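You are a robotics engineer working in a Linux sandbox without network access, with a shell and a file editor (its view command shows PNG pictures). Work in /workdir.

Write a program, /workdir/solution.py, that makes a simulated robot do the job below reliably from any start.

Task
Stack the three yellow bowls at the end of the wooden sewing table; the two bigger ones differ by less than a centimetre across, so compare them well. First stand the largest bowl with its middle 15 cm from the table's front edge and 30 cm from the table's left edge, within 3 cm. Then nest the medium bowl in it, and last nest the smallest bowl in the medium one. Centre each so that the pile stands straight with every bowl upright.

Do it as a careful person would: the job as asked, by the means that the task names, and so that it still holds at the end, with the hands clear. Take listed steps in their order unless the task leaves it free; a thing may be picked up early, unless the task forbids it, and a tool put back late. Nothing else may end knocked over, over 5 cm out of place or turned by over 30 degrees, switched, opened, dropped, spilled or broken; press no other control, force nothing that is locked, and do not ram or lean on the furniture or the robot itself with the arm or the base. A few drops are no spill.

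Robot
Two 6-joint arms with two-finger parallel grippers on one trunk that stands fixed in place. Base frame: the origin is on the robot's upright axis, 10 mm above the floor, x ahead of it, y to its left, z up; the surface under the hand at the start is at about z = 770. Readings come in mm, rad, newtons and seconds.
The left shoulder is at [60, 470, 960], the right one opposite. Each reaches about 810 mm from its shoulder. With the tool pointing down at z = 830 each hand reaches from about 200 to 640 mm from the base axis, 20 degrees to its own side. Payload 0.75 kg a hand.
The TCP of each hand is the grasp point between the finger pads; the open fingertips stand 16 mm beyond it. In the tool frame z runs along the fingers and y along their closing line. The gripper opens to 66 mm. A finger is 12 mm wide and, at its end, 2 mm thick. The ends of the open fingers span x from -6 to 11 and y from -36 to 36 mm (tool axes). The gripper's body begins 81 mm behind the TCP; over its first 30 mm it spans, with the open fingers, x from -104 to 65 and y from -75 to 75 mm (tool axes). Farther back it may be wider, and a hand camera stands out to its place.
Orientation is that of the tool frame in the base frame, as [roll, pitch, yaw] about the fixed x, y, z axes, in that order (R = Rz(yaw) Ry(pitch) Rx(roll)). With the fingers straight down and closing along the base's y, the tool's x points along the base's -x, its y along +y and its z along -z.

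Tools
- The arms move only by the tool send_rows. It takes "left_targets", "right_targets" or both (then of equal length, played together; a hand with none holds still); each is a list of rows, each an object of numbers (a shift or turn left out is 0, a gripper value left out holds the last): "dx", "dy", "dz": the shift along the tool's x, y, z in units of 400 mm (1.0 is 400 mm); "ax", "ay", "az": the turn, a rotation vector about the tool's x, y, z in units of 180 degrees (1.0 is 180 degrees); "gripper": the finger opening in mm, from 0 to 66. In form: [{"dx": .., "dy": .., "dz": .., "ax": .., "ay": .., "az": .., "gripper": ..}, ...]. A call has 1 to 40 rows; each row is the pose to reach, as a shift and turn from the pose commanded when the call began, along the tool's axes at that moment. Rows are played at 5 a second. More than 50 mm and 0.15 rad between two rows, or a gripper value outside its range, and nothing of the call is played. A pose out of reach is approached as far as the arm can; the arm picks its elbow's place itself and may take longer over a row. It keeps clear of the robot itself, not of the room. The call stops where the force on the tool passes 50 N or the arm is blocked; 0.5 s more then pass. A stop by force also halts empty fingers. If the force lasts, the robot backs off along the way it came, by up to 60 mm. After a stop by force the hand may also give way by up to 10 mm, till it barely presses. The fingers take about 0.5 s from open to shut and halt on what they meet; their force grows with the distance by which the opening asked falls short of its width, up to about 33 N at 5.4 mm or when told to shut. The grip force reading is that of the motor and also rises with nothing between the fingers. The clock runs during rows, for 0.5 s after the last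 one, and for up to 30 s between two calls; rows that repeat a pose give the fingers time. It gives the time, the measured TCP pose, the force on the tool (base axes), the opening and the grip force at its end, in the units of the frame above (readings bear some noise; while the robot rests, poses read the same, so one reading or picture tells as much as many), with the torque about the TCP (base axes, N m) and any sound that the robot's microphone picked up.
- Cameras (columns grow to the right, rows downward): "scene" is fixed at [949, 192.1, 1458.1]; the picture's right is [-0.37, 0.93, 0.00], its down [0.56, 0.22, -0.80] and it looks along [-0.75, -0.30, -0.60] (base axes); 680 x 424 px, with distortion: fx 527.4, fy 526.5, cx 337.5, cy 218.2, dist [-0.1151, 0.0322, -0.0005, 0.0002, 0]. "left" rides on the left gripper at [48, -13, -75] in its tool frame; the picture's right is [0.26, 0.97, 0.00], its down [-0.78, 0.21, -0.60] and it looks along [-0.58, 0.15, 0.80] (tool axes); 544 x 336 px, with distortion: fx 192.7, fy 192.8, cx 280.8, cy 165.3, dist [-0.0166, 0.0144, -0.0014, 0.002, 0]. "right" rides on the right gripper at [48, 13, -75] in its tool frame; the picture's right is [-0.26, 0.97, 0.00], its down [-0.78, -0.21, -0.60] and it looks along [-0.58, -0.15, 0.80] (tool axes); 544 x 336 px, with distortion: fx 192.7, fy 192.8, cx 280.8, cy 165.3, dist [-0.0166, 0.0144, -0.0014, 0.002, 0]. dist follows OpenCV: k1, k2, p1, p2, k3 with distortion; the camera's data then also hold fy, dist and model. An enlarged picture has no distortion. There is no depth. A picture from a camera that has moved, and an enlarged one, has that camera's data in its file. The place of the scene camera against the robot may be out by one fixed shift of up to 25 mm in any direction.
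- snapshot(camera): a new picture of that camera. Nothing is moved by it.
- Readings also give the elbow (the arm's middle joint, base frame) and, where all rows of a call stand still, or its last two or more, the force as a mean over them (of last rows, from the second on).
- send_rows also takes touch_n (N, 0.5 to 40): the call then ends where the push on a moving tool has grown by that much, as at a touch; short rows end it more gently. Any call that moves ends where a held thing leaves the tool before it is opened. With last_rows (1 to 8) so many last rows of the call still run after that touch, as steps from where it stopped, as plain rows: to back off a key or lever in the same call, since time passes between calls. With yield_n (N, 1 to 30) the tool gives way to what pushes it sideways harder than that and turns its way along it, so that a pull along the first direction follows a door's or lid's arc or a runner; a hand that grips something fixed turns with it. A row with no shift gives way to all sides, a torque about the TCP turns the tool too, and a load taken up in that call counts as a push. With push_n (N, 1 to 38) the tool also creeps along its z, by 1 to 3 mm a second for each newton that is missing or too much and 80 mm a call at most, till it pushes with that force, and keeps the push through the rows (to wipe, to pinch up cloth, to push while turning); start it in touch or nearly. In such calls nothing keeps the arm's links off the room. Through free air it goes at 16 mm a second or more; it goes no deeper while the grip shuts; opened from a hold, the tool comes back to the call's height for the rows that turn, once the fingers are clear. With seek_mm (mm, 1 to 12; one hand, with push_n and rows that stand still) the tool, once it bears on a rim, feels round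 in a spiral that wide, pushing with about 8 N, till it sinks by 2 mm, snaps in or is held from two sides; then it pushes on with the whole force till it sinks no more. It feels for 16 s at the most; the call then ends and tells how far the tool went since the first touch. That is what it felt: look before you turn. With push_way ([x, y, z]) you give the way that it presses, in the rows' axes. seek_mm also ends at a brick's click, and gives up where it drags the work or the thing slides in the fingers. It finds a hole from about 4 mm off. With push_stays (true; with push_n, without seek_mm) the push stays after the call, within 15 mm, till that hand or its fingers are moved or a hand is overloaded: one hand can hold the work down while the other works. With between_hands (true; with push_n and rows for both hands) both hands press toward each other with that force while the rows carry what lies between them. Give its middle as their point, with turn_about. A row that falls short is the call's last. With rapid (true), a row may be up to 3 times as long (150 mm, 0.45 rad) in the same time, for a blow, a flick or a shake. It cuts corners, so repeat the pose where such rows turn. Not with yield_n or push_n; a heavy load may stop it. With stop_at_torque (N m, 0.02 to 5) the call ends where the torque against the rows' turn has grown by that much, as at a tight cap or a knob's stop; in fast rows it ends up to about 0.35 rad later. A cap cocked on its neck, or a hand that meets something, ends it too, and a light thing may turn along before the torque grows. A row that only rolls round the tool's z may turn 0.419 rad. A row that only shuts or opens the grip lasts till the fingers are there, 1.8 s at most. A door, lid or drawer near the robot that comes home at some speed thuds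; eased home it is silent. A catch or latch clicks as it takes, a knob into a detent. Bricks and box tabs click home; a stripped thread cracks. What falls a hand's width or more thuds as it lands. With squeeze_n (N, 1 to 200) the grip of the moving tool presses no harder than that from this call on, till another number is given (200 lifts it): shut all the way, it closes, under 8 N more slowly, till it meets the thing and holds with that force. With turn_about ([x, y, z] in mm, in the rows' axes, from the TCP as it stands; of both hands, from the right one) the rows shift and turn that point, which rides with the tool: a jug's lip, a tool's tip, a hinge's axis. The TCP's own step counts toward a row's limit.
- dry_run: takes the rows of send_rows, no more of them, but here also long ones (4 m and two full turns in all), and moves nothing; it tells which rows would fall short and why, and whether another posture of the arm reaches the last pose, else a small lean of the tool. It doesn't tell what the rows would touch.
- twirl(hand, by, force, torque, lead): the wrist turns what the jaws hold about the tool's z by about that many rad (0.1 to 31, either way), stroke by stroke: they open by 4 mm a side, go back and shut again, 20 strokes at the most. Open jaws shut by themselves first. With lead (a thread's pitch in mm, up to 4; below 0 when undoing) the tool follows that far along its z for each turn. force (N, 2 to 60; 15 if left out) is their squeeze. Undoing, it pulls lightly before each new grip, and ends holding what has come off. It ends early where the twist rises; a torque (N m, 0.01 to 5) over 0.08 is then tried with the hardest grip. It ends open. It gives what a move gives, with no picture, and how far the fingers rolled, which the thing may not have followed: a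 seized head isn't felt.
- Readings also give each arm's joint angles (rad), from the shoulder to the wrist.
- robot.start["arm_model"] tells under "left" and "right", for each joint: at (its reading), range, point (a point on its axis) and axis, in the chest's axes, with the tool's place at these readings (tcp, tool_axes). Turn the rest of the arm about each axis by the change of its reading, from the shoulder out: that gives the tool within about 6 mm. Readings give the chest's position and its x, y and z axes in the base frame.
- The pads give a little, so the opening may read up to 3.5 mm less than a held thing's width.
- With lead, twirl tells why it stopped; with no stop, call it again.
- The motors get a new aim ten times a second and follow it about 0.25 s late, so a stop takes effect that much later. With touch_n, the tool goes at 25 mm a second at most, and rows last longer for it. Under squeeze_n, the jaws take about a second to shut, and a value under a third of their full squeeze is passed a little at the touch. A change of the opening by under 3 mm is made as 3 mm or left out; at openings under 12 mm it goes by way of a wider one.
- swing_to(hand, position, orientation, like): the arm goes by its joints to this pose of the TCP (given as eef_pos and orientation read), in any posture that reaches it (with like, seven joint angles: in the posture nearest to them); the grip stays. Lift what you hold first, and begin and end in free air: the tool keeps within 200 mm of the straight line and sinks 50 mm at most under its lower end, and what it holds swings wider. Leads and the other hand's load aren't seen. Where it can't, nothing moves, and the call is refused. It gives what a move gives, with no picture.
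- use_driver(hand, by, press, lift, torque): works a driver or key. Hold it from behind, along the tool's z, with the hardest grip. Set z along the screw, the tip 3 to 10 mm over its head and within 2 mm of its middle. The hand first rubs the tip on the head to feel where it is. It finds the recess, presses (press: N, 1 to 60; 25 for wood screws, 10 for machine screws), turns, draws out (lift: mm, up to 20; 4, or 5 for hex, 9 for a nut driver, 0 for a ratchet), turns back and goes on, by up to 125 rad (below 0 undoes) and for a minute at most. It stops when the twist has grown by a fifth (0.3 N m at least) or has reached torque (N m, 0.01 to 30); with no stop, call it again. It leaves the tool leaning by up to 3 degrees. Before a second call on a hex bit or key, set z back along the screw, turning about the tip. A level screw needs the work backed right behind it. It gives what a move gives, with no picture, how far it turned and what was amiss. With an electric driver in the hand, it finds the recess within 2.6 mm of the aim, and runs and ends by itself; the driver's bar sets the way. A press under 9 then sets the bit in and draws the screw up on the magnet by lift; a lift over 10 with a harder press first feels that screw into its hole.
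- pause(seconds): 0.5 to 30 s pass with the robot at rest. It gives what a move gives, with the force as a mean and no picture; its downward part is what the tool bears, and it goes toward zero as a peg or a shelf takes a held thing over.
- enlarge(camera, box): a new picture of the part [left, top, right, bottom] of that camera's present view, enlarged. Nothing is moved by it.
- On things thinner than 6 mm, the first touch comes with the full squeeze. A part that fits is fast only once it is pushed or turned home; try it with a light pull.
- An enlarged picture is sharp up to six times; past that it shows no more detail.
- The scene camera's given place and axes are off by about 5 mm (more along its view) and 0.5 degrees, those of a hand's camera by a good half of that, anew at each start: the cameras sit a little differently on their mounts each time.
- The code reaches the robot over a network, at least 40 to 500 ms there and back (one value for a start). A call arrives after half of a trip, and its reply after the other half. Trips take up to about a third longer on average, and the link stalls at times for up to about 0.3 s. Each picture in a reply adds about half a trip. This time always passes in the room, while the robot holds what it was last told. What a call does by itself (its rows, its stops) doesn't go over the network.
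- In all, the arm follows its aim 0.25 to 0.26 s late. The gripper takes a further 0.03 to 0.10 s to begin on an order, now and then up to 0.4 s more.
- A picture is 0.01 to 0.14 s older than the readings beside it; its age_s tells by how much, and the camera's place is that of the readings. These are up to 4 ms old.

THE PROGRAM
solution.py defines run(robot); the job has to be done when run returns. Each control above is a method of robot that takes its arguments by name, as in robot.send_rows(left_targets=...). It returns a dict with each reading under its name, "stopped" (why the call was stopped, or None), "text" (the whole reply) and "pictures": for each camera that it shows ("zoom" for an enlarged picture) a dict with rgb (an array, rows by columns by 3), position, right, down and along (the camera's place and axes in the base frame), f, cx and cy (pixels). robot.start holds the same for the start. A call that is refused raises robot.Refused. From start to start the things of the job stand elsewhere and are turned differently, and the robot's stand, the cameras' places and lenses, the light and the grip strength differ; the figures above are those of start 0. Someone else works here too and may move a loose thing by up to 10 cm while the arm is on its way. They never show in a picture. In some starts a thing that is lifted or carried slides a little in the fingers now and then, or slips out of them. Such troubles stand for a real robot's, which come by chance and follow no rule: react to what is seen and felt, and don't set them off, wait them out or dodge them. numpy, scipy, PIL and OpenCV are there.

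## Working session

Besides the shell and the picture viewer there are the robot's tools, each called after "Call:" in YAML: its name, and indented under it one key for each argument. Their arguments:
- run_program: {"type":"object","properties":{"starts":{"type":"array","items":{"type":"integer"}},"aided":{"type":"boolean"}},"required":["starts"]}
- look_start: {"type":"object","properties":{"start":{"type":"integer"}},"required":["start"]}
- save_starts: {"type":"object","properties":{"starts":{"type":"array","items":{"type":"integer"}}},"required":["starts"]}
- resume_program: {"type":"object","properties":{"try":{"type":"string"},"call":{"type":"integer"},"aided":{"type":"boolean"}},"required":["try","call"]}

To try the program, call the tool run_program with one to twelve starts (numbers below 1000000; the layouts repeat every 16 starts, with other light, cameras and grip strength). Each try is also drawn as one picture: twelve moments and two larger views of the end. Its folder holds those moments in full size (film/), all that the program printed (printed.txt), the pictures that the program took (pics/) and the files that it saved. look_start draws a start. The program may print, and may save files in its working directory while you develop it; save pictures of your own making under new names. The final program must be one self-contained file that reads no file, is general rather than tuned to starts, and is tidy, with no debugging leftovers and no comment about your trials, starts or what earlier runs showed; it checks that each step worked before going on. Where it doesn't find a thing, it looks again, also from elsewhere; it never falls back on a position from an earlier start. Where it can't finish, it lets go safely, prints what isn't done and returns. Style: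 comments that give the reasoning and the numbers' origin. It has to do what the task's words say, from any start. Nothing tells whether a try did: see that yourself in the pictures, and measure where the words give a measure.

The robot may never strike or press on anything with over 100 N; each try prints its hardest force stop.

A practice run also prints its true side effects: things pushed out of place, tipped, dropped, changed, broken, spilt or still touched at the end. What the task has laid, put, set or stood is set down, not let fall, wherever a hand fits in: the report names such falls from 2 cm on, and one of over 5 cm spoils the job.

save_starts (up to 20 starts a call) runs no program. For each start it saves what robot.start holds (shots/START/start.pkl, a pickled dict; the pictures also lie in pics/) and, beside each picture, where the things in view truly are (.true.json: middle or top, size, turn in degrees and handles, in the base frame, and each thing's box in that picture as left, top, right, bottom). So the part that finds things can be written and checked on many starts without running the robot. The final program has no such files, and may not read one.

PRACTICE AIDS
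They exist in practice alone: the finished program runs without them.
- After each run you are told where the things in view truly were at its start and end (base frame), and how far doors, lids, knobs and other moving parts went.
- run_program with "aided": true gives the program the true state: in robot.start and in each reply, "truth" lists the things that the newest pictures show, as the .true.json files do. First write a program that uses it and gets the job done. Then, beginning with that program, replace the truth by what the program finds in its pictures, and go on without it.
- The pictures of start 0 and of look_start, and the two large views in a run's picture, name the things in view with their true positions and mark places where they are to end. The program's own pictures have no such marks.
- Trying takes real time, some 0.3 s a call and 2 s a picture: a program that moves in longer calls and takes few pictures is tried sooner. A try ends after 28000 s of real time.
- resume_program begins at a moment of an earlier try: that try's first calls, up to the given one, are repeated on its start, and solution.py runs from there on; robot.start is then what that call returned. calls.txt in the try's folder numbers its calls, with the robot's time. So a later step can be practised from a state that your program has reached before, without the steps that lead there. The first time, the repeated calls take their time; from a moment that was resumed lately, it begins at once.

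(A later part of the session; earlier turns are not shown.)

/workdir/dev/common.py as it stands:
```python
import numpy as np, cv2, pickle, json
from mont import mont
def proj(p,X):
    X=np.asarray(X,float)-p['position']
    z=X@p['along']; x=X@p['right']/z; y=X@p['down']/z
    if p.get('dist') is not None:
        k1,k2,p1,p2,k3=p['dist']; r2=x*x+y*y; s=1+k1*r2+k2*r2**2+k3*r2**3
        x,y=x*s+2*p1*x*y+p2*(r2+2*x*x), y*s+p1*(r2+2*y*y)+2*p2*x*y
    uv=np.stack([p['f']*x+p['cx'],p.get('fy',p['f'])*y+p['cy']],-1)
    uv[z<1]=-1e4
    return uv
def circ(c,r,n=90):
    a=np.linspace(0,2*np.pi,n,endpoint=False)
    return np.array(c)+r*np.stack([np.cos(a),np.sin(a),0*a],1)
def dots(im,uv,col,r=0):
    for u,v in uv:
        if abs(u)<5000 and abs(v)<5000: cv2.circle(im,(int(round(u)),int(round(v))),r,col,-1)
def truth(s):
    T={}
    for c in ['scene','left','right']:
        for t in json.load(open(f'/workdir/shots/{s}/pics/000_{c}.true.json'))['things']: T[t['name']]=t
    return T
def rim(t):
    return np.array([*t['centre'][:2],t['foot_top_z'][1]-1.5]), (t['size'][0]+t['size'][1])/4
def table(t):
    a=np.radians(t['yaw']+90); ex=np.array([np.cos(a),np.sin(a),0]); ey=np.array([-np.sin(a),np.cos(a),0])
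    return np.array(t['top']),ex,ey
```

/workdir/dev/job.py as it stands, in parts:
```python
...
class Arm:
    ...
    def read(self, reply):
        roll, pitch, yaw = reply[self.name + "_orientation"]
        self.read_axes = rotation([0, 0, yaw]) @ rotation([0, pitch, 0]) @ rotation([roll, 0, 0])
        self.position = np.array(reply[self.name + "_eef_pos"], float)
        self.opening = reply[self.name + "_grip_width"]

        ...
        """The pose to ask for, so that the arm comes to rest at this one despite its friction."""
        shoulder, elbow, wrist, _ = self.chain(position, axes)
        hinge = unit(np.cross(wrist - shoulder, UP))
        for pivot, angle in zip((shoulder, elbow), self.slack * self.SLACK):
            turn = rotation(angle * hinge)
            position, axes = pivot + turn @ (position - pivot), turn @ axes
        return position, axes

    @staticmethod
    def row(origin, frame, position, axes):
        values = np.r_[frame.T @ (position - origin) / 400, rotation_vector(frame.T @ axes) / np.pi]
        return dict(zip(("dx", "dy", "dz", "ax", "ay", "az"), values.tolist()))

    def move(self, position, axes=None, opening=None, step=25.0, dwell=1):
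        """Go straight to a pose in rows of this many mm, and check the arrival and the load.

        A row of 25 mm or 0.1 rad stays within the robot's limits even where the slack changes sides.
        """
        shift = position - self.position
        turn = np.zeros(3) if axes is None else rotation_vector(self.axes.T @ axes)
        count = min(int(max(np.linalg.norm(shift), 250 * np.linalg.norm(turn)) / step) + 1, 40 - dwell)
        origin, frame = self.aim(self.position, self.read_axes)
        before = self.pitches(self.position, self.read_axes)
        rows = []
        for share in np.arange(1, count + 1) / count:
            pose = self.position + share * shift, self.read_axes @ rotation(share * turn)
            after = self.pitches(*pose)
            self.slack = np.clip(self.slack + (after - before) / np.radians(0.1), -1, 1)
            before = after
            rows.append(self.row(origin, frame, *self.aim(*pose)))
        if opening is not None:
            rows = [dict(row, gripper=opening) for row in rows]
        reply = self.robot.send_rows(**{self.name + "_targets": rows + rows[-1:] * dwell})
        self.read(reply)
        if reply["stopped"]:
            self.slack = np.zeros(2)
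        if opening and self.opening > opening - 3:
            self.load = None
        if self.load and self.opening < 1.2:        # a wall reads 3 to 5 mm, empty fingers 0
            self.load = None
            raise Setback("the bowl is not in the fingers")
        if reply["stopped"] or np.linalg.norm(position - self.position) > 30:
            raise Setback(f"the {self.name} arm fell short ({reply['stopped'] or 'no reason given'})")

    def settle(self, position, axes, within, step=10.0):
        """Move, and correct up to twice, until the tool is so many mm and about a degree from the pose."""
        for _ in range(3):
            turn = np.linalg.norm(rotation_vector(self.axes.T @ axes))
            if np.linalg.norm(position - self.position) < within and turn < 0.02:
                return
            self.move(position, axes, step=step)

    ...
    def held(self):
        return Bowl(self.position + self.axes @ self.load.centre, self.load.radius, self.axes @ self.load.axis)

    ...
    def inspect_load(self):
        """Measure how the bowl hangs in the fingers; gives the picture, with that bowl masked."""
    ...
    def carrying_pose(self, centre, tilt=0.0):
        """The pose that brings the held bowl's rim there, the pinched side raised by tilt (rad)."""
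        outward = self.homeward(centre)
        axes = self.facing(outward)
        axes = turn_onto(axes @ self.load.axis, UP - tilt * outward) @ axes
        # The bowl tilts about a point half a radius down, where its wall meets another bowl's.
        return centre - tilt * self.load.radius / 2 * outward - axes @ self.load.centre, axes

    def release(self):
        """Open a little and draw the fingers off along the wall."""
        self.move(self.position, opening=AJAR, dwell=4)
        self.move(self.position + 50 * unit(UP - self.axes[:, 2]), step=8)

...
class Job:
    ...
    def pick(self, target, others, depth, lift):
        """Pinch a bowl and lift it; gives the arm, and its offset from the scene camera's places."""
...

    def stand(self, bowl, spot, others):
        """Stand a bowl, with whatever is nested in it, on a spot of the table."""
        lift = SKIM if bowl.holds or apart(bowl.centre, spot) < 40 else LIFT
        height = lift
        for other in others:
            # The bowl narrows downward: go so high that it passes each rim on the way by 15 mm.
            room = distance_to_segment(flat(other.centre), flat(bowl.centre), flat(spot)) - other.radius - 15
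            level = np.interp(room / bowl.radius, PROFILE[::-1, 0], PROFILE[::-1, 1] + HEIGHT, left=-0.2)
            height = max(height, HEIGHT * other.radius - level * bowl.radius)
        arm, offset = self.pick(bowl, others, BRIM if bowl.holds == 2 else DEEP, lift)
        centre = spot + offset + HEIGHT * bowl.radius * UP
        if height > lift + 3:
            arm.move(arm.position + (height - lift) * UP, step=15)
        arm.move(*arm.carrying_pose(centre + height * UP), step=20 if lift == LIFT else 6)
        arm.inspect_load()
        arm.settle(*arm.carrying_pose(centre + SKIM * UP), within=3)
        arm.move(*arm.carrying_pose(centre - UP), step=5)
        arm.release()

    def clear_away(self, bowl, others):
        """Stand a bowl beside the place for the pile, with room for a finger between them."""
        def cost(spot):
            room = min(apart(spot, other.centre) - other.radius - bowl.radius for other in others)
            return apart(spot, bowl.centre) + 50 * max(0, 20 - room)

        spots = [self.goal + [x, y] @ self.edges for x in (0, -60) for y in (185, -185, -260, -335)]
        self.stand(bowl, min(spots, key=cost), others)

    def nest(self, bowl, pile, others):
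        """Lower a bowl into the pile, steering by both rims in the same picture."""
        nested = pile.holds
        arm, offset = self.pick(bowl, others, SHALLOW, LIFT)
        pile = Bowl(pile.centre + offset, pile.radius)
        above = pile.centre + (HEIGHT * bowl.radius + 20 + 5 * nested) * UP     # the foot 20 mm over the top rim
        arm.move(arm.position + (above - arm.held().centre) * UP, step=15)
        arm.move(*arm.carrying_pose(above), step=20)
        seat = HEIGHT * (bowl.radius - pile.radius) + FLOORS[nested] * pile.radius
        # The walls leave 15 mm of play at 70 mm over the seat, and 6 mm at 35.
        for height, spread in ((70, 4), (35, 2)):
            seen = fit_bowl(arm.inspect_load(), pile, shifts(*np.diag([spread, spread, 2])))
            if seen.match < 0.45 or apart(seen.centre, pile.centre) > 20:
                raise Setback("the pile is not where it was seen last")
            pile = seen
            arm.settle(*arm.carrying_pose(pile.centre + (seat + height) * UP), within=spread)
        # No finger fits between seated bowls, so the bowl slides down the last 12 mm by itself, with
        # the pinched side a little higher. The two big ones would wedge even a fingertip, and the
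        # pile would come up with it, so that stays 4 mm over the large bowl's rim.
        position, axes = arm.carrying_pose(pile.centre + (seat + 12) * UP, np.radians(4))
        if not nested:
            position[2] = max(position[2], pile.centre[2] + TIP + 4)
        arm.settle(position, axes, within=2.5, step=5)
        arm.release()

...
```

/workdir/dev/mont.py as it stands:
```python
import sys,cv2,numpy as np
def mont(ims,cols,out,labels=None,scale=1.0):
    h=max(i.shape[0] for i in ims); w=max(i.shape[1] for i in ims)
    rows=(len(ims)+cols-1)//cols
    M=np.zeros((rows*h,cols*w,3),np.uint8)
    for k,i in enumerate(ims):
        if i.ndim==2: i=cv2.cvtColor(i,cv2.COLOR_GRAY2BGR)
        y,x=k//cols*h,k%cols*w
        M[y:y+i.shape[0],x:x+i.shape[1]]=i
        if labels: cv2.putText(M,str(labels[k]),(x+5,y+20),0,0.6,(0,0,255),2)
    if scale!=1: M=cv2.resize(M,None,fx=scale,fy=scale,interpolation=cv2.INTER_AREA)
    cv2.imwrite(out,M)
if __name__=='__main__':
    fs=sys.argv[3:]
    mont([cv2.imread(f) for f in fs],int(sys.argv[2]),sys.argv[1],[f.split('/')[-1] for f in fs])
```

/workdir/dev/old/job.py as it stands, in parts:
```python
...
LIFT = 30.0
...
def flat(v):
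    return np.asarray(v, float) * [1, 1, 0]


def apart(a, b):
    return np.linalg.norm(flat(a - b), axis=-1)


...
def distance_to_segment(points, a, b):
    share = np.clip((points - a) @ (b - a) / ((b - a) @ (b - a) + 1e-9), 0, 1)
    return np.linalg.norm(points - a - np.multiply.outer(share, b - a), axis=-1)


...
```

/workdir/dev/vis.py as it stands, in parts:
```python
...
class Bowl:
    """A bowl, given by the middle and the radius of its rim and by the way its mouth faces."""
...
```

```bash
cd /workdir && cat dev/wrap.py dev/mk.sh dev/mkexp.sh dev/exp_head.py dev/summ.py dev/lg.sh; ls dev; ls runs
```

```text
# ---------------- development wrapper ----------------
import pickle, sys, traceback
np.set_printoptions(precision=1, suppress=True, linewidth=200)
LOG = []; FITS = []; STATE = {'T': {}, 'n': 0, 'r': None, 'cam': None}
class Spy:
    def __init__(s, robot):
        s._r = robot; s.start = robot.start; s.Refused = robot.Refused; s._rec('start', {}, robot.start)
    def _rec(s, name, kw, r):
        d = dict(r); d['pictures'] = {c: {k: v for k, v in p.items() if k != 'rgb'} for c, p in (r.get('pictures') or {}).items()}
        LOG.append((name, kw, d)); STATE['n'] = len(LOG) - 1
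        if 'left_eef_pos' in r: STATE['r'] = r
        if d['pictures']:
            STATE['cam'] = list(d['pictures'])[0]
            if r.get('truth'):
                for t in r['truth']:
                    if t['name'].endswith('bowl'):
                        o = STATE['T'].get(t['name'])
                        if o is None or o['centre'] != t['centre'] or o['tilt'] != t['tilt']:
                            print(f"      TRUE {t['name'][0]} {np.array(t['centre']).astype(int)} tilt {t['tilt']} foot {t['centre'][2]-t['size'][2]/2:.0f} R {(t['size'][0]+t['size'][1])/4}")
                        STATE['T'][t['name']] = t
        if name == 'send_rows':
            h = 'left' if 'left_targets' in kw else 'right'
            f = sys._getframe(2); tgt = f.f_locals.get('position')
            who = '<'.join(x.name for x in traceback.extract_stack()[-4:-6:-1])
            print(f"{STATE['n']:3d} t{r['t']:.0f} {h[0]} {who} n{len(kw[h+'_targets'])} at {np.array(r[h+'_eef_pos']).round().astype(int)} err {np.array(r[h+'_eef_pos'])-tgt if tgt is not None else ''} w{r[h+'_grip_width']} F{np.array(r[h+'_contact_force']).round().astype(int)}", r['stopped'] or '', 'REACH' if 'out of reach' in r['text'] else '', [l for l in r['text'].split('\n') if 'sound' in l.lower() or 'thud' in l] or '')
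    def __getattr__(s, name):
        f = getattr(s._r, name)
        def call(**kw):
            r = f(**kw); s._rec(name, kw, r); return r
        return call
_fit = fit_bowl
def fit_bowl(view, guess, freedoms, *a, **kw):
    b = _fit(view, guess, freedoms, *a, **kw)
    f = sys._getframe(1)
    while f.f_code.co_name.startswith('<'): f = f.f_back
    who = f.f_code.co_name
    FITS.append(dict(n=STATE['n'], who=who, view=view, guess=guess, fit=b, pos=view.position.copy(), axes=view.axes.copy(), freedoms=freedoms, T=dict(STATE['T'])))
    s = ''
    if STATE['T']:
        mid = b.centre - b.axis * (HEIGHT * b.radius / 2 - 0.75)
        t = min(STATE['T'].values(), key=lambda t: np.linalg.norm(mid - t['centre']) + 15 * abs((t['size'][0] + t['size'][1]) / 4 - b.radius))
        s = f"{t['name'][0]} err {mid - t['centre']}"
    if who not in ('find_bowls', 'seek_bowl', 'examine'):
        print(f"   {STATE['n']:3d} fit {who} {b.centre} R{b.radius:.1f} tilt {np.degrees(b.axis[:2])} d {b.centre-guess.centre} m{b.match:.2f} s{b.seen:.2f}", s)
    return b
_run = run
def run(robot):
    real = getattr(robot, 'replay', None) is not True
    keep = sys.stdout
    if real: sys.stdout = open('log.txt', 'w')
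    try: _run(Spy(robot))
    except Exception: print(traceback.format_exc())
    if real:
        sys.stdout.close(); sys.stdout = keep
        pickle.dump(LOG, open('log.pkl', 'wb'))
        print(''.join(l for l in open('log.txt') if l[0].isalpha())[-600:])
_survey = Job.survey
def _s(self, *a, **k):
    r = _survey(self, *a, **k); print('SURVEY goal', self.goal, 'radii', np.array(self.radii), 'shift', self.scene_shift); return r
Job.survey = _s
_fc = find_corner
def find_corner(*a):
    r = _fc(*a); print('      corner goal', r[0] + 150 * r[1][0] - 300 * r[1][1], round(r[2])); return r
_il = Arm.inspect_load
def inspect_load(self, *a, **k):
    r = _il(self, *a, **k); print(f'      depth {self.grip_depth():.0f}'); return r
Arm.inspect_load = inspect_load
_vi = View.__init__
def _v(self, picture, *a, **k):
    _vi(self, picture, *a, **k); self.rgb = picture['rgb']
View.__init__ = _v
_rel = Arm.release
def release(self):
    if STATE['T']: self.robot.snapshot(camera=self.name)
    return _rel(self)
Arm.release = release
_ts = Job.take_stock
def _t(self):
    r = _ts(self); print('      stock', [(b.centre[:2].round().astype(int).tolist(), round(b.radius, 1), b.holds, bool(b.tipped)) for b in r]); return r
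Job.take_stock = _t
_sb = seek_bowl
def seek_bowl(v, g):
    b = _sb(v, g); print(f"   {STATE['n']:3d} fit seek {b.centre} R{b.radius:.1f} tilt {np.degrees(b.axis[:2])} d {b.centre-g.centre} m{b.match:.2f} s{b.seen:.2f}"); return b
_ex = Job.examine
def _e(self, g):
    b = _ex(self, g); print(f"   {STATE['n']:3d} fit examine {b.centre} R{b.radius:.1f} axis {100*b.axis} d {b.centre-g.centre} m{b.match:.2f} s{b.seen:.2f}"); return b
Job.examine = _e
cd /workdir/dev && cat vis.py job.py wrap.py > ../solution.py && python3 -m py_compile ../solution.py && rm -rf ../__pycache__
cd /workdir/dev && (cat vis.py job.py; python3 -c "
import pickle;print('MODEL=',repr(pickle.load(open('/workdir/runs/011_start10/log.pkl','rb'))[0][2]['arm_model']))"; cat exp_head.py $1) > ../solution.py && python3 -m py_compile ../solution.py && rm -rf ../__pycache__

def T(robot, arm, tag=''):
    s = robot.snapshot(camera=arm.name)
    print(tag, arm.position.round(0), arm.opening, *[f"{t['name'][0]}{np.array(t['centre']).astype(int)}/{t['tilt']}" for t in s['truth'] if t['name'].endswith('bowl')])
    return {t['name'][0]: t for t in s['truth'] if t['name'].endswith('bowl')}
def mkarm(robot, name):
    import pickle
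    r = robot.pause(seconds=0.5)
    st = dict(r); st['arm_model'] = MODEL
    class R: 
        start = st
        def __getattr__(s, n): return getattr(robot, n)
    return Arm(R(), name)
import pickle,re,glob,sys,numpy as np
np.set_printoptions(precision=0,suppress=True,linewidth=200)
G=pickle.load(open('/workdir/dev/goals.pkl','rb'))
num=lambda s:np.array([float(x) for x in re.findall(r'-?\d+\.?\d*',s)])
I=lambda v:'('+','.join(str(int(round(x))) for x in v)+')'
for n in sys.argv[1:]:
  for d in sorted(glob.glob(f'/workdir/runs/{int(n):03d}_start*'),key=lambda d:int(d.split('start')[-1])):
    s=int(d.split('start')[-1]); g=G[s%16][0]; L=open(d+'/log.txt').read().split('\n')
    o=[f'{s}:']; T={}; est=None; falls=[]; piles=[]; ge=None; sb=[]; rel=None
    for l in L:
        w=l.split()
        if not w: continue
        if w[0]=='SURVEY': est=num(l)[:3]; o.append(f'L/M {num(l)[3]/num(l)[4]:.3f}')
        elif w[0]=='TRUE':
            v=num(l)
            if rel and w[1] in rel and abs(rel[w[1]][2]-v[2])>2: falls.append(f'{w[1]}{rel[w[1]][2]-v[2]:.0f}/{rel[w[1]][3]:.0f}°')
            T[w[1]]=v
        elif len(w)>3 and w[3].startswith('release') and not rel: rel=dict(T)
        elif w[0]=='stock' and rel: rel=None; piles.append(I(T['l'][:2]-g[:2]))
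        elif 'fit' in w and w[2] in('stack','take_stock','close_up') and ' l err' in l and (piles or rel) and ge is None: ge=est-g-num(l.split('err')[1]); o.append('goal'+I(ge[:2]))
        elif l[0].isalpha() and not l.startswith('Done'): sb.append(re.sub(r'.*\): ','',l.replace('Setback: the ',''))[:30])
    o+=['pile']+piles+['fall']+falls
    if T: o+=['end',f"{np.linalg.norm(T['l'][:2]-g[:2]):.0f}"]+[I([np.linalg.norm(T[k][:2]-T['l'][:2]),T[k][3]]) for k in 'ms']
    print(*o,sb or '')
# usage: lg.sh run:start from to [drop-regex]
d=/workdir/runs/$(printf %03d ${1%%:*})_start${1##*:}
awk -v a=$2 -v b=$3 '$1~/^[0-9]+$/{n=$1} n>=a&&n<=b' $d/log.txt | grep -Ev "${4:-^$}" | sed 's/ F\[[^]]*\]//' | tr -s ' ' | cut -c1-125
a.png
an2.py
an3.py
b.png
base.py
cams.py
cams2.py
col.py
common.py
ds.pkl
ds.py
ds2.py
e2.py
e3.py
exp_head.py
goals.pkl
goals.py
h0.png
job.py
kin.py
lastz.py
lg.sh
list.py
list2.py
list3.py
m0.png
m1.png
m2.png
m3.png
mk.sh
mkexp.sh
mkres.py
mkres2.py
mont.py
n0.png
n1.png
n2.png
n3.png
n4.png
old
ov.py
rp.py
sh2.py
shape.py
shape1.py
shc.py
summ.py
t1.py
t10.py
t11.py
t12.py
t13.py
t14.py
t2.py
t3.py
t4.py
t5.py
t6.py
t7.py
t8.py
t9.py
truth.pkl
v1.py
vis.py
wrap.py
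x1.py
zooms.pkl
003_start0
004_start0
005_start0
009_start0
010_start0
010_start1
010_start2
010_start3
010_start4
010_start5
011_start10
011_start11
011_start12
011_start13
011_start14
011_start15
011_start6
011_start7
011_start8
011_start9
012_start10
013_start10
014_start10
014_start12
014_start14
014_start6
014_start68
015_start12
015_start46
015_start68
015_start73
016_start68
```

```bash
cd /workdir && sh dev/mk.sh && ls runs/015_start68 runs/015_start68/film start0/pics && sh dev/lg.sh 15:68 40 70
```

```text
runs/015_start68:
calls.txt
film
film.png
log.pkl
log.txt
pics
printed.txt
solution.py

runs/015_start68/film:
00_0s.png
01_131s.png
02_260s.png
03_431s.png
04_579s.png
05_681s.png
06_774s.png
07_836s.png
08_922s.png
09_1007s.png
10_1046s.png
11_1100s.png

start0/pics:
000_left.json
000_left.png
000_right.json
000_right.png
000_scene.json
000_scene.png
 40 t62 r release<release n5 at [388 -69 867] err [0. 0. 0.] w15.6 
 41 t65 r release<release n8 at [385 -72 915] err [ 0.5 0.7 -1.5] w15.6 
 42 t67 r park<take_stock n7 at [385 -73 996] err [-0.1 -0.5 1.2] w15.6 
 43 t71 r park<take_stock n17 at [ 316 -440 1060] err [-3.6 0.3 0.1] w66.0 
 45 fit close_up [436.2 201.8 879.9] R68.0 tilt [0. 0.] d [-0.5 0.4 0.6] m1.00 s1.00 m err [2.2 1.8 9.6]
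 46 fit close_up [431.9 -13.5 884.5] R71.9 tilt [0. 0.] d [-1. 0.6 1.2] m0.93 s1.00 l err [-0.1 2.5 9.8]
 47 fit close_up [ 336.1 -178.4 863.9] R54.4 tilt [0. 0.] d [0.6 2.2 1. ] m0.97 s1.00 s err [ 0.1 2.6 10.5]
 stock [([432, -13], 71.9, 0, False), ([436, 202], 68.0, 0, False), ([336, -178], 54.4, 0, False)]
 49 t76 l pick<nest n10 at [346 236 992] err [-0.7 2.3 -1.7] w43.9 
 50 fit seek [444.5 196.7 879.4] R68.0 tilt [-1. -0.3] d [ 8.3 -5.1 -0.6] m1.00 s0.84
 51 t79 l pick<nest n7 at [372 221 915] err [ 0.3 -1. 1.1] w43.9 
 52 fit sight [437.8 192.7 877.2] R68.0 tilt [ 0.2 -0.1] d [-4.6 -3.4 -0.7] m1.00 s0.80 m err [ 3.7 -7.3 6.8]
 53 t82 l pick<nest n6 at [376 216 875] err [-0.1 0.9 0.3] w43.9 
 54 fit sight [435.6 190. 874.4] R68.0 tilt [-0.6 -1.9] d [-2.3 -2.6 -3. ] m0.95 s0.78 m err [ 2. -8.7 4. ]
 55 t83 l settle<pick n2 at [377 213 874] err [ 1.8 -0.8 1. ] w43.9 
 56 t85 l pick<nest n5 at [376 212 874] err [-0.3 -0.5 -0.1] w3.1 
 57 t87 l pick<nest n5 at [375 213 898] err [-1.1 0.5 -5.9] w3.1 
 TRUE m [436 207 854] tilt 1 foot 812 R 67.75
 58 fit inspect_load [437.1 196. 902.2] R68.0 tilt [-0.2 0. ] d [ 0.5 4.9 -0.9] m1.00 s0.51 m err [ 1.3 -11. 8.8]
 58 fit inspect_load [438.6 195.8 899.7] R68.0 tilt [-1.2 -0.3] d [-0.8 5.7 9.1] m0.95 s0.52 m err [ 3.5 -11. 6.3]
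 depth 20
 59 t90 l nest<step n7 at [377 212 980] err [ 2.1 -0.8 3. ] w0.0 stopped in row 7 (left hand): the held thing left the tool; 
Setback: the bowl is not in the fingers; looking again.
 60 t92 l park<take_stock n3 at [379 212 993] err [ 1.3 -0.2 -1.8] w0.0 ['heard: thud']
 61 t94 l park<take_stock n11 at [ 319 440 1061] err [-0.6 -0.5 1. ] w66.0 
 63 fit close_up [432. -13.4 884.5] R71.9 tilt [0. 0.] d [-1.1 0.8 1.4] m0.92 s1.00 l err [-0. 2.6 9.9]
 64 fit close_up [ 336.1 -178.6 863.8] R54.4 tilt [0. 0.] d [0.4 2. 1. ] m0.97 s1.00 s err [ 0.1 2.4 10.5]
 65 t99 l park<take_stock n12 at [ 151 232 1057] err [ 1.4 1.5 -2.3] w66.0 
 66 t102 r park<take_stock n12 at [ 152 -230 1055] err [ 2.4 -0.5 -4.6] w66.0 
 68 t107 l park<take_stock n18 at [ 248 639 1052] err [-2.4 -0.6 -7.5] w66.0 
 69 t112 r park<take_stock n18 at [ 251 -639 1051] err [ 0.8 0.9 -8.8] w66.0 
```

View /workdir/start0/pics/000_scene.png

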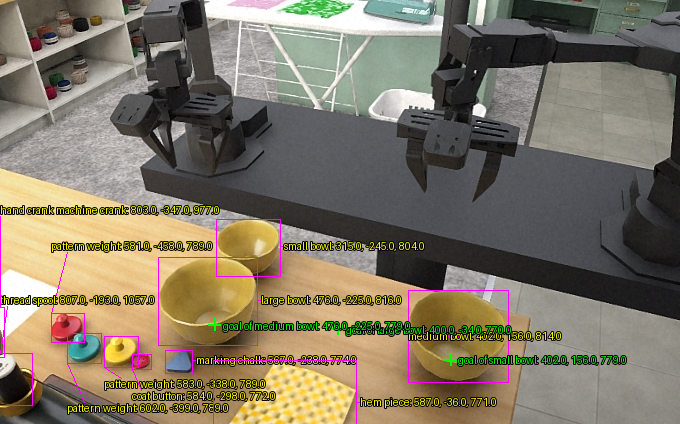

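```bash
cd /workdir && for d in runs/01[0145]_start*; do grep -B5 -A0 "left the tool" $d/log.txt | grep -Ev "fit |depth" | tail -3 | sed 's/ F\[[^]]*\]//' | tr -s ' ' | cut -c1-110 | sed "s|^|${d##*/} |"; grep -A12 "left the tool" $d/log.txt | grep TRUE | head -1; done; cat dev/mkres2.py; cat dev/x1.py
```

```text
010_start1  TRUE s [ 342 -160 823] tilt 5 foot 790 R 55.0
010_start1  90 t128 r nest<stack n8 at [ 306 -195 931] err [ 0.7 0.3 -41.8] w0.0 stopped in row 5 (right hand): the held 
010_start1 setback: the right arm fell short (stopped in row 5 (right hand): the held thing left the tool; the commanded 
      TRUE s [ 338 -163  821] tilt 0 foot 788 R 55.0
010_start3  65 t81 l grip<pick n5 at [343 293 856] err [ 0.3 0.3 -1. ] w3.4 
010_start3  66 t83 l pick<stack n4 at [344 292 884] err [ 0.7 -1.2 2.8] w0.0 stopped in row 4 (left hand): the held thing
010_start3 setback: the left arm fell short (stopped in row 4 (left hand): the held thing left the tool; the commanded po
      TRUE m [406 258 816] tilt 0 foot 774 R 68.25
011_start12  94 t114 l pick<nest n5 at [301 221 889] err [-1.1 2. -2.3] w3.3 
011_start12  TRUE m [346 173 856] tilt 1 foot 814 R 69.75
011_start12  96 t116 l nest<step n7 at [302 220 960] err [ 1. -1.1 -9.9] w0.0 stopped in row 6 (left hand): the held thing
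      TRUE m [312 214 828] tilt 0 foot 786 R 69.75
011_start6  26 t36 r pick<stand n5 at [ 415 -257 883] err [-1.8 -1.3 -3.7] w4.2 
011_start6  TRUE l [ 472 -216 856] tilt 1 foot 811 R 74.0
011_start6  28 t39 r stand<step n5 at [ 417 -256 942] err [2. 0.3 4.7] w0.0 stopped in row 5 (right hand): the held thing
      TRUE l [ 455 -213  841] tilt 54 foot 796 R 74.0
014_start68  81 t121 r pick<nest n5 at [ 330 -230 854] err [0.1 1. 1.2] w43.9 
014_start68  83 t123 r pick<nest n5 at [ 330 -230 853] err [-0.3 0.6 -1. ] w4.3 
014_start68  84 t125 r pick<nest n5 at [ 331 -230 884] err [ 0.9 -0.1 1.6] w0.0 stopped in row 5 (right hand): the held th
      TRUE s [ 348 -157  822] tilt 0 foot 790 R 54.5
015_start68  57 t87 l pick<nest n5 at [375 213 898] err [-1.1 0.5 -5.9] w3.1 
015_start68  TRUE m [436 207 854] tilt 1 foot 812 R 67.75
015_start68  59 t90 l nest<step n7 at [377 212 980] err [ 2.1 -0.8 3. ] w0.0 stopped in row 7 (left hand): the held thing 
import pickle,sys
from rp import rundir
L=pickle.load(open(rundir(sys.argv[1])+'/log.pkl','rb'))
calls=[(L[int(i)][0],L[int(i)][1]) for i in sys.argv[2:]]
open('/workdir/solution.py','w').write(f'''import numpy as np
CALLS={calls!r}
def run(robot):
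    for name,kw in CALLS:
        r=getattr(robot,name)(**kw)
        h='left' if 'left_targets' in kw else 'right'
        print(r['t'],r.get(h+'_eef_pos'),r.get(h+'_grip_width'),r['stopped'])
    for k in range(8):
        s=robot.snapshot(camera='scene')
        print([(t['centre'],t['tilt']) for t in s['truth'] if t['name']=='medium bowl'])
''')
def run(robot):
    arm = mkarm(robot, 'left'); arm.slack = np.array([-1., -1]); T(robot, arm)
    axes = arm.axes
    arm.move(arm.position + 4 * arm.side * axes[:, 1], opening=AJAR, dwell=4); T(robot, arm)
    p = arm.position
    for k in range(1, 9):
        arm.move(p + 7 * k * unit(UP - axes[:, 2]), step=8); T(robot, arm)
        if k in (2, 4): robot.snapshot(camera='scene')
```

```bash
cd /workdir && python3 - <<'E'
import re
p='dev/job.py'; s=open(p).read()
old=s[s.index('    def stand(self, bowl, spot, others):'):s.index('    def clear_away(')]
new='''    @staticmethod
    def carry_low(arm, offset, spot, others, step):
        """Take the held bowl over a spot, no higher than it must go: should it slip, it hardly falls."""
        bowl = arm.held()
        start = bowl.centre - offset
        height = start[2]
        for other in others:
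            # The bowl narrows downward: go so high that it passes each rim on the way by 15 mm.
            room = distance_to_segment(flat(other.centre), flat(start), flat(spot)) - other.radius - 15
            if room < bowl.radius:
                over = np.interp(room / bowl.radius, PROFILE[::-1, 0], -PROFILE[::-1, 1], left=HEIGHT + 0.2)
                height = max(height, other.centre[2] + over * bowl.radius)
        if height > start[2] + 3:
            arm.move(arm.position + (height - start[2]) * UP, step=15)
        arm.move(*arm.carrying_pose(flat(spot) + height * UP + offset), step=step)

    def stand(self, bowl, spot, others):
        """Stand a bowl, with whatever is nested in it, on a spot of the table."""
        gently = bowl.holds or apart(bowl.centre, spot) < 40
        arm, offset = self.pick(bowl, others, BRIM if bowl.holds == 2 else DEEP, SKIM if gently else LIFT)
        self.carry_low(arm, offset, spot, others, 6 if gently else 20)
        arm.inspect_load()
        centre = spot + offset + HEIGHT * bowl.radius * UP
        arm.settle(*arm.carrying_pose(centre + SKIM * UP), within=3)
        arm.move(*arm.carrying_pose(centre - UP), step=5)
        arm.release()

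'''
s=s.replace(old,new)
old='''        pile = Bowl(pile.centre + offset, pile.radius)
        above = pile.centre + (HEIGHT * bowl.radius + 20 + 5 * nested) * UP     # the foot 20 mm over the top rim
        arm.move(arm.position + (above - arm.held().centre) * UP, step=15)
        arm.move(*arm.carrying_pose(above), step=20)
'''
new='''        # A bowl that slips from the pile's height rolls on toward the side it was held by. So it is
        # raised beside the pile and half behind it, where there is most table on that side.
        beside = (pile.radius + bowl.radius + 25) * np.array([0.55, 0.84 * arm.side]) @ self.edges
        self.carry_low(arm, offset, pile.centre + beside, others, 20)
        arm.inspect_load()
        pile = Bowl(pile.centre + offset, pile.radius)
        above = pile.centre + (HEIGHT * bowl.radius + 20 + 5 * nested) * UP     # the foot 20 mm over the top rim
        arm.move(arm.position + (above - arm.held().centre) * UP, step=20)
        arm.move(*arm.carrying_pose(above), step=20)
'''
assert old in s
s=s.replace(old,new)
open(p,'w').write(s)
E
sh dev/lg.sh 15:46 3 40 'park|TRUE|close_up' | head -50; sh dev/lg.sh 15:68 3 24 'park|TRUE'
```

```text
 stock [([483, -218], 78.8, 0, False), ([365, 187], 74.7, 0, False), ([307, -200], 59.7, 0, False)]
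 7 t12 r look_down<survey n9 at [ 388 -278 1010] err [ 1. -2.8 -5.1] w65.9 
 8 fit seek [ 496.2 -168.8 867.4] R78.8 tilt [0.8 0.9] d [13. 49.3 -5.6] m0.95 s0.84
 10 t18 l look_down<survey n9 at [ 285 258 1009] err [-0. -3.4 -0.9] w65.9 
 11 fit seek [397.3 205. 860.8] R74.7 tilt [-2. -2.3] d [32.5 17.7 -7.3] m0.96 s0.74
 12 t24 l overview<survey n25 at [ 260 170 1119] err [ 2.4 2.4 -0.6] w65.9 
 14 t26 l overview<survey n4 at [ 228 119 1122] err [1.2 2. 1.7] w65.9 
 16 t28 l overview<survey n4 at [ 194 65 1119] err [-3.4 -2.6 -1. ] w65.9 
 18 fit seek [386. 242.4 870.1] R74.7 tilt [-0.8 -0.4] d [21.2 55.1 2. ] m0.84 s0.99
 18 fit seek [ 320.5 -147.5 844.3] R59.7 tilt [1.8 1.4] d [13.3 52.8 -6.2] m1.00 s0.70
 18 fit seek [ 496.2 -168.8 867.4] R78.8 tilt [0.8 0.9] d [13. 49.3 -5.6] m0.95 s0.84
 18 fit seek [397.3 205. 860.8] R74.7 tilt [-2. -2.3] d [32.5 17.7 -7.3] m0.96 s0.74
 18 fit seek [ 328.4 -175.5 800.9] R59.7 tilt [-2.7 -5. ] d [ 21.1 24.8 -49.5] m0.92 s0.13
 18 fit seek [ 490.8 -198.8 846. ] R78.8 tilt [-6.4 -5.6] d [ 7.6 19.3 -27. ] m0.77 s0.30
 18 fit seek [447.5 220.8 870.2] R74.7 tilt [ 0.5 -2.8] d [82.7 33.4 2.1] m0.68 s0.81
 18 fit seek [ 395.1 -168.7 819.1] R59.7 tilt [-7.5 -4.5] d [ 87.9 31.6 -31.3] m0.92 s1.00
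 18 fit seek [ 400.7 -125.9 840.6] R78.8 tilt [ 3.6 -2.8] d [-82.5 92.2 -32.4] m0.29 s0.83
 18 fit seek [459.6 225.9 862.8] R74.7 tilt [ 1. -2.6] d [94.8 38.6 -5.3] m0.68 s0.54
 18 fit seek [ 387.9 -149.8 846.2] R59.7 tilt [-2.9 -2.4] d [80.6 50.5 -4.3] m0.64 s0.47
 18 fit seek [ 400.5 -129.6 854. ] R78.8 tilt [-0.3 -3.6] d [-82.7 88.5 -18.9] m0.49 s0.39
 18 fit seek [485. 234.9 853.4] R74.7 tilt [ 2.4 -1.9] d [120.3 47.6 -14.7] m0.58 s0.45
 18 fit seek [ 307.3 -200.3 850.5] R59.7 tilt [0. 0.] d [0. 0. 0.] m0.00 s0.71
 18 fit seek [ 483.2 -218.1 873. ] R78.8 tilt [0. 0.] d [0. 0. 0.] m0.00 s0.00
 corner goal [405.7 -0.4 790.9] 39
Setback: the table's corner can't be made out; looking again.
 stock [([498, -182], 75.8, 0, False), ([384, 207], 71.7, 0, False), ([329, -165], 57.4, 0, False)]
 24 t40 r look_down<survey n10 at [ 409 -245 1023] err [ 2.1 -2.4 0.8] w65.9 
 25 fit seek [ 493.6 -171.3 875.9] R75.8 tilt [ 0.6 -0. ] d [-4.5 11. -4.5] m0.99 s0.90
 27 t45 l look_down<survey n9 at [ 302 273 1014] err [-0.2 -0.7 -3.5] w65.9 
 28 fit seek [388.2 203. 865.6] R71.7 tilt [-0.9 -1.8] d [ 4.1 -4.2 -10. ] m0.99 s0.95
 29 t51 l overview<survey n24 at [ 281 162 1134] err [2.4 0.2 2.7] w65.9 
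 31 t53 l overview<survey n4 at [ 249 111 1130] err [-0.2 -1.1 -1.3] w65.9 
 33 t55 l overview<survey n4 at [ 217 60 1134] err [-1.7 -1.8 2.6] w65.9 
 35 fit seek [386.3 221.3 885.1] R71.7 tilt [-2.3 -1.3] d [ 2.3 14.1 9.4] m0.87 s1.00
 35 fit seek [ 324.9 -153.6 856. ] R57.4 tilt [0.3 1.7] d [-3.9 11.6 -2.7] m1.00 s0.53
 35 fit seek [ 493.6 -171.3 875.9] R75.8 tilt [ 0.6 -0. ] d [-4.5 11. -4.5] m0.99 s0.90
 35 fit seek [388.2 203. 865.6] R71.7 tilt [-0.9 -1.8] d [ 4.1 -4.2 -10. ] m0.99 s0.95
 35 fit seek [ 321.7 -154.1 834.5] R57.4 tilt [-2.3 -2.5] d [ -7.1 11.1 -24.2] m0.80 s0.41
 35 fit seek [ 498.1 -182.3 880.4] R75.8 tilt [0. 0.] d [0. 0. 0.] m0.00 s0.00
 35 fit seek [439.3 224.6 885. ] R71.7 tilt [-6.9 -1.6] d [55.3 17.4 9.4] m0.88 s0.81
 35 fit seek [ 404.7 -152.5 830.3] R57.4 tilt [-8.3 -4.4] d [ 75.8 12.7 -28.4] m0.93 s1.00
 35 fit seek [ 380.6 -143.4 877. ] R75.8 tilt [0.9 1. ] d [-117.5 38.9 -3.3] m0.32 s0.77
 35 fit seek [417.5 222.3 907.4] R71.7 tilt [-6.1 -1.8] d [33.5 15.1 31.7] m0.95 s0.45
 35 fit seek [ 393.6 -133.5 855.7] R57.4 tilt [-1.8 -2.1] d [64.7 31.7 -3. ] m0.65 s0.52
 35 fit seek [ 407.4 -116.7 861.5] R75.8 tilt [-0.1 -3.8] d [-90.7 65.7 -18.9] m0.45 s0.43
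 35 fit seek [423.2 222.6 909.2] R71.7 tilt [-5.5 -2.3] d [39.2 15.4 33.5] m0.91 s0.26
 35 fit seek [ 328.8 -165.2 858.7] R57.4 tilt [0. 0.] d [0. 0. 0.] m0.00 s0.67
 35 fit seek [ 549.3 -157.9 919.8] R75.8 tilt [-7. -1.9] d [51.3 24.5 39.4] m1.00 s0.27
 corner goal [415.1 6.6 783.2] 177
 corner goal [414.1 -6.9 783.2] 38
 4 fit close_up [407.7 179.8 864. ] R71.2 tilt [0. 0.] d [-0.6 0.4 0.7] m1.00 s1.00 m err [-26.3 -20.2 -8.3]
 5 fit close_up [ 466.1 -239.7 868.4] R74.9 tilt [0. 0.] d [-0.6 1. 0.6] m0.94 s1.00 l err [-26.9 -38.7 -8. ]
 6 fit close_up [ 303. -218.2 847. ] R56.8 tilt [0. 0.] d [0. 1.7 0.6] m0.99 s1.00 s err [-33. -37.2 -7.8]
 stock [([466, -240], 74.9, 0, False), ([408, 180], 71.2, 0, False), ([303, -218], 56.8, 0, False)]
 7 t12 r look_down<survey n8 at [ 371 -294 1005] err [-0.5 -1.2 -5. ] w66.0 
 8 fit seek [ 499.4 -190. 872.1] R74.9 tilt [ 0.9 -1.2] d [33.2 49.7 3.7] m0.93 s0.82
 10 t18 l look_down<survey n9 at [ 324 245 1000] err [-3. -1.9 -5.6] w66.0 
 11 fit seek [448.5 201.2 865.9] R71.2 tilt [-1.1 -3.6] d [40.8 21.4 1.9] m1.00 s0.72
 12 t24 l overview<survey n24 at [ 256 159 1121] err [ 2.8 -1.1 1.4] w66.0 
 14 t26 l overview<survey n4 at [ 223 110 1118] err [ 0.2 0.7 -2.4] w66.0 
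 16 t28 l overview<survey n4 at [ 192 58 1122] err [-0.7 -2.3 2.4] w66.0 
 18 fit seek [453.1 195.9 904.5] R71.2 tilt [-0.6 -3. ] d [45.4 16. 40.6] m0.90 s0.51
 18 fit seek [ 339.3 -165.3 855.5] R56.8 tilt [ 0.3 -0.7] d [36.2 52.8 8.5] m0.99 s1.00
 18 fit seek [ 499.4 -190. 872.1] R74.9 tilt [ 0.9 -1.2] d [33.2 49.7 3.7] m0.93 s0.82
 18 fit seek [448.5 201.2 865.9] R71.2 tilt [-1.1 -3.6] d [40.8 21.4 1.9] m1.00 s0.72
 18 fit seek [ 321.2 -122.4 847.7] R56.8 tilt [-3.7 -0.4] d [18.2 95.8 0.7] m0.57 s0.61
 18 fit seek [ 466.1 -239.7 868.4] R74.9 tilt [0. 0.] d [0. 0. 0.] m0.00 s0.00
 18 fit seek [516.3 232.7 872.1] R71.2 tilt [-0.8 1.1] d [108.6 52.9 8.1] m0.48 s1.00
 18 fit seek [ 382.6 -174.5 816.5] R56.8 tilt [-6.4 -4.8] d [ 79.6 43.7 -30.5] m0.97 s1.00
 18 fit seek [ 357. -161.3 867.8] R74.9 tilt [0.2 0.6] d [-109.1 78.3 -0.7] m0.30 s0.88
 18 fit seek [537.6 226.5 869.3] R71.2 tilt [ 1.3 -6.6] d [129.9 46.7 5.3] m0.61 s0.78
 18 fit seek [ 384.3 -172.6 829.8] R56.8 tilt [-4.5 -3. ] d [ 81.3 45.6 -17.2] m0.92 s0.51
 18 fit seek [ 390. -140.8 849.8] R74.9 tilt [-1.1 -3.8] d [-76.1 98.9 -18.7] m0.56 s0.41
 18 fit seek [409.2 152.5 855.8] R71.2 tilt [0.3 2.7] d [ 1.5 -27.3 -8.2] m0.13 s0.58
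 18 fit seek [ 303. -218.2 847. ] R56.8 tilt [0. 0.] d [0. 0. 0.] m0.00 s0.78
 18 fit seek [ 466.1 -239.7 868.4] R74.9 tilt [0. 0.] d [0. 0. 0.] m0.00 s0.00
 corner goal [430.2 -17.2 799.7] 127
SURVEY goal [430.2 -17.2 799.7] radii [71.6 68. 54.3] shift [ 19.3 4.6 -13.3]
 22 fit close_up [ 492. -198.8 884.3] R71.7 tilt [0. 0.] d [-0.4 1.2 0.6] m0.96 s1.00 l err [-1. 2.2 9.7]
 23 fit close_up [436.2 201.8 880. ] R68.1 tilt [0. 0.] d [-0.5 0.4 0.7] m1.00 s1.00 m err [2.2 1.8 9.6]
 24 fit close_up [ 336. -178.5 863.7] R54.3 tilt [0. 0.] d [-0. 1.4 0.5] m0.98 s1.00 s err [ 0. 2.5 10.5]
 stock [([492, -199], 71.7, 0, False), ([436, 202], 68.1, 0, False), ([336, -179], 54.3, 0, False)]
```

```bash
cd /workdir && ls runs/015_start46/pics | head -30; cat dev/rp.py; cat dev/shc.py; python3 -c "
import cv2,glob,numpy as np
f=[x for x in sorted(glob.glob('runs/015_start46/pics/*left.png'))]
print(f[:6])
I=[cv2.imread(x) for x in f[1:5]]
cv2.imwrite('dev/a.png',np.vstack([np.hstack(I[:2]),np.hstack(I[2:])]))"
```

```text
000_left.json
000_left.png
000_right.json
000_right.png
000_scene.json
000_scene.png
004_scene.json
004_scene.png
005_zoom.json
005_zoom.png
006_zoom.json
006_zoom.png
007_zoom.json
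007_zoom.png
009_right.json
009_right.png
013_left.json
013_left.png
016_left.json
016_left.png
018_left.json
018_left.png
020_left.json
020_left.png
023_scene.json
023_scene.png
024_scene.json
024_scene.png
025_zoom.json
025_zoom.png
import pickle, cv2, numpy as np, glob, sys, io, contextlib, types
from mont import mont
from common import dots
class Replay:
    replay=True
    class Refused(Exception): pass
    def __init__(s,d):
        s.d=d; s.L=pickle.load(open(d+'/log.pkl','rb')); s.i=0
        nums=sorted({f.split('/')[-1].split('_')[0] for f in glob.glob(d+'/pics/*.png')},key=int); s.num=dict(zip([i for i,l in enumerate(s.L) if l[2]['pictures']],nums)); s.start=s.get(0)
    def get(s,i):
        r=dict(s.L[i][2]); r['pictures']={c:dict(p,rgb=cv2.imread(f'{s.d}/pics/{s.num[i]}_{c}.png')[...,::-1].copy()) for c,p in r['pictures'].items()}; return r
    def __getattr__(s,name):
        def call(**kw):
            s.i+=1
            if s.i>=len(s.L) or s.L[s.i][0]!=name: raise KeyboardInterrupt(f'diverged at {s.i} {name}')
            return s.get(s.i)
        return call
def rundir(n): a,b=str(n).split(':'); return f'/workdir/runs/{int(a):03d}_start{b}'
def load(src):
    m=types.ModuleType('sol'); exec(compile(open(src).read(),src,'exec'),m.__dict__); return m
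def replay(n,src=None,quiet=True):
    d=rundir(n); m=load(src or d+'/solution.py'); m.R=Replay(d)
    with contextlib.redirect_stdout(io.StringIO() if quiet else sys.stdout):
        try: m.run(m.R)
        except KeyboardInterrupt as e: print(e)
    return m
def draw(im,v,b):
    import vis
    o=np.arange(-2.5,2.6,.5); P,_,st,s=vis.evidence(v,b,o); f=st.max(1)>.25; s=s[:,5]
    for uv,ff,ss in zip(v.project(P),f,s): dots(im,[uv],(0,160,0) if ff and ss else (0,0,255) if ss else (255,0,0),2)
def show(m,ns,cols=3,out='a.png'):
    ims=[]
    for n in ns:
        im=cv2.imread(glob.glob(f'{m.R.d}/pics/{m.R.num[n]}_*.png')[0])
        im0=im.copy()
        for f in m.FITS:
            if f['view'].rgb.shape==im.shape and (f['view'].rgb[...,::-1]==im0).all():
                v=f['view']; v.position,v.axes=f['pos'],f['axes']; draw(im,v,f['fit'])
        ims.append(cv2.resize(im,(544,336),interpolation=cv2.INTER_AREA))
    mont(ims,cols,out,ns)
if __name__=='__main__':
    show(replay(sys.argv[1]),[int(x) for x in sys.argv[2:]])
from rp import *
ims=[]
for r in sys.argv[1:]:
    d=rundir(r); m=load(d+'/solution.py'); m.R=Replay(d); fc=m.find_corner; out=[]
    def f(view,table,bowls):
        x=fc(view,table,bowls); out.append((view,x)); raise KeyboardInterrupt
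    m.find_corner=f
    with contextlib.redirect_stdout(io.StringIO()):
        try: m.run(m.R)
        except KeyboardInterrupt: pass
    v,(C,ax,ln)=out[0]; im=v.rgb[...,::-1].copy()
    dots(im,v.project(C+np.outer(np.arange(0,400,20),ax[0])),(0,0,255),1); dots(im,v.project(C-np.outer(np.arange(0,700,20),ax[1])),(255,0,0),1)
    ims.append(im)
mont(ims,3,'a.png',sys.argv[1:])
['runs/015_start46/pics/000_left.png', 'runs/015_start46/pics/013_left.png', 'runs/015_start46/pics/016_left.png', 'runs/015_start46/pics/018_left.png', 'runs/015_start46/pics/020_left.png', 'runs/015_start46/pics/033_left.png']
```

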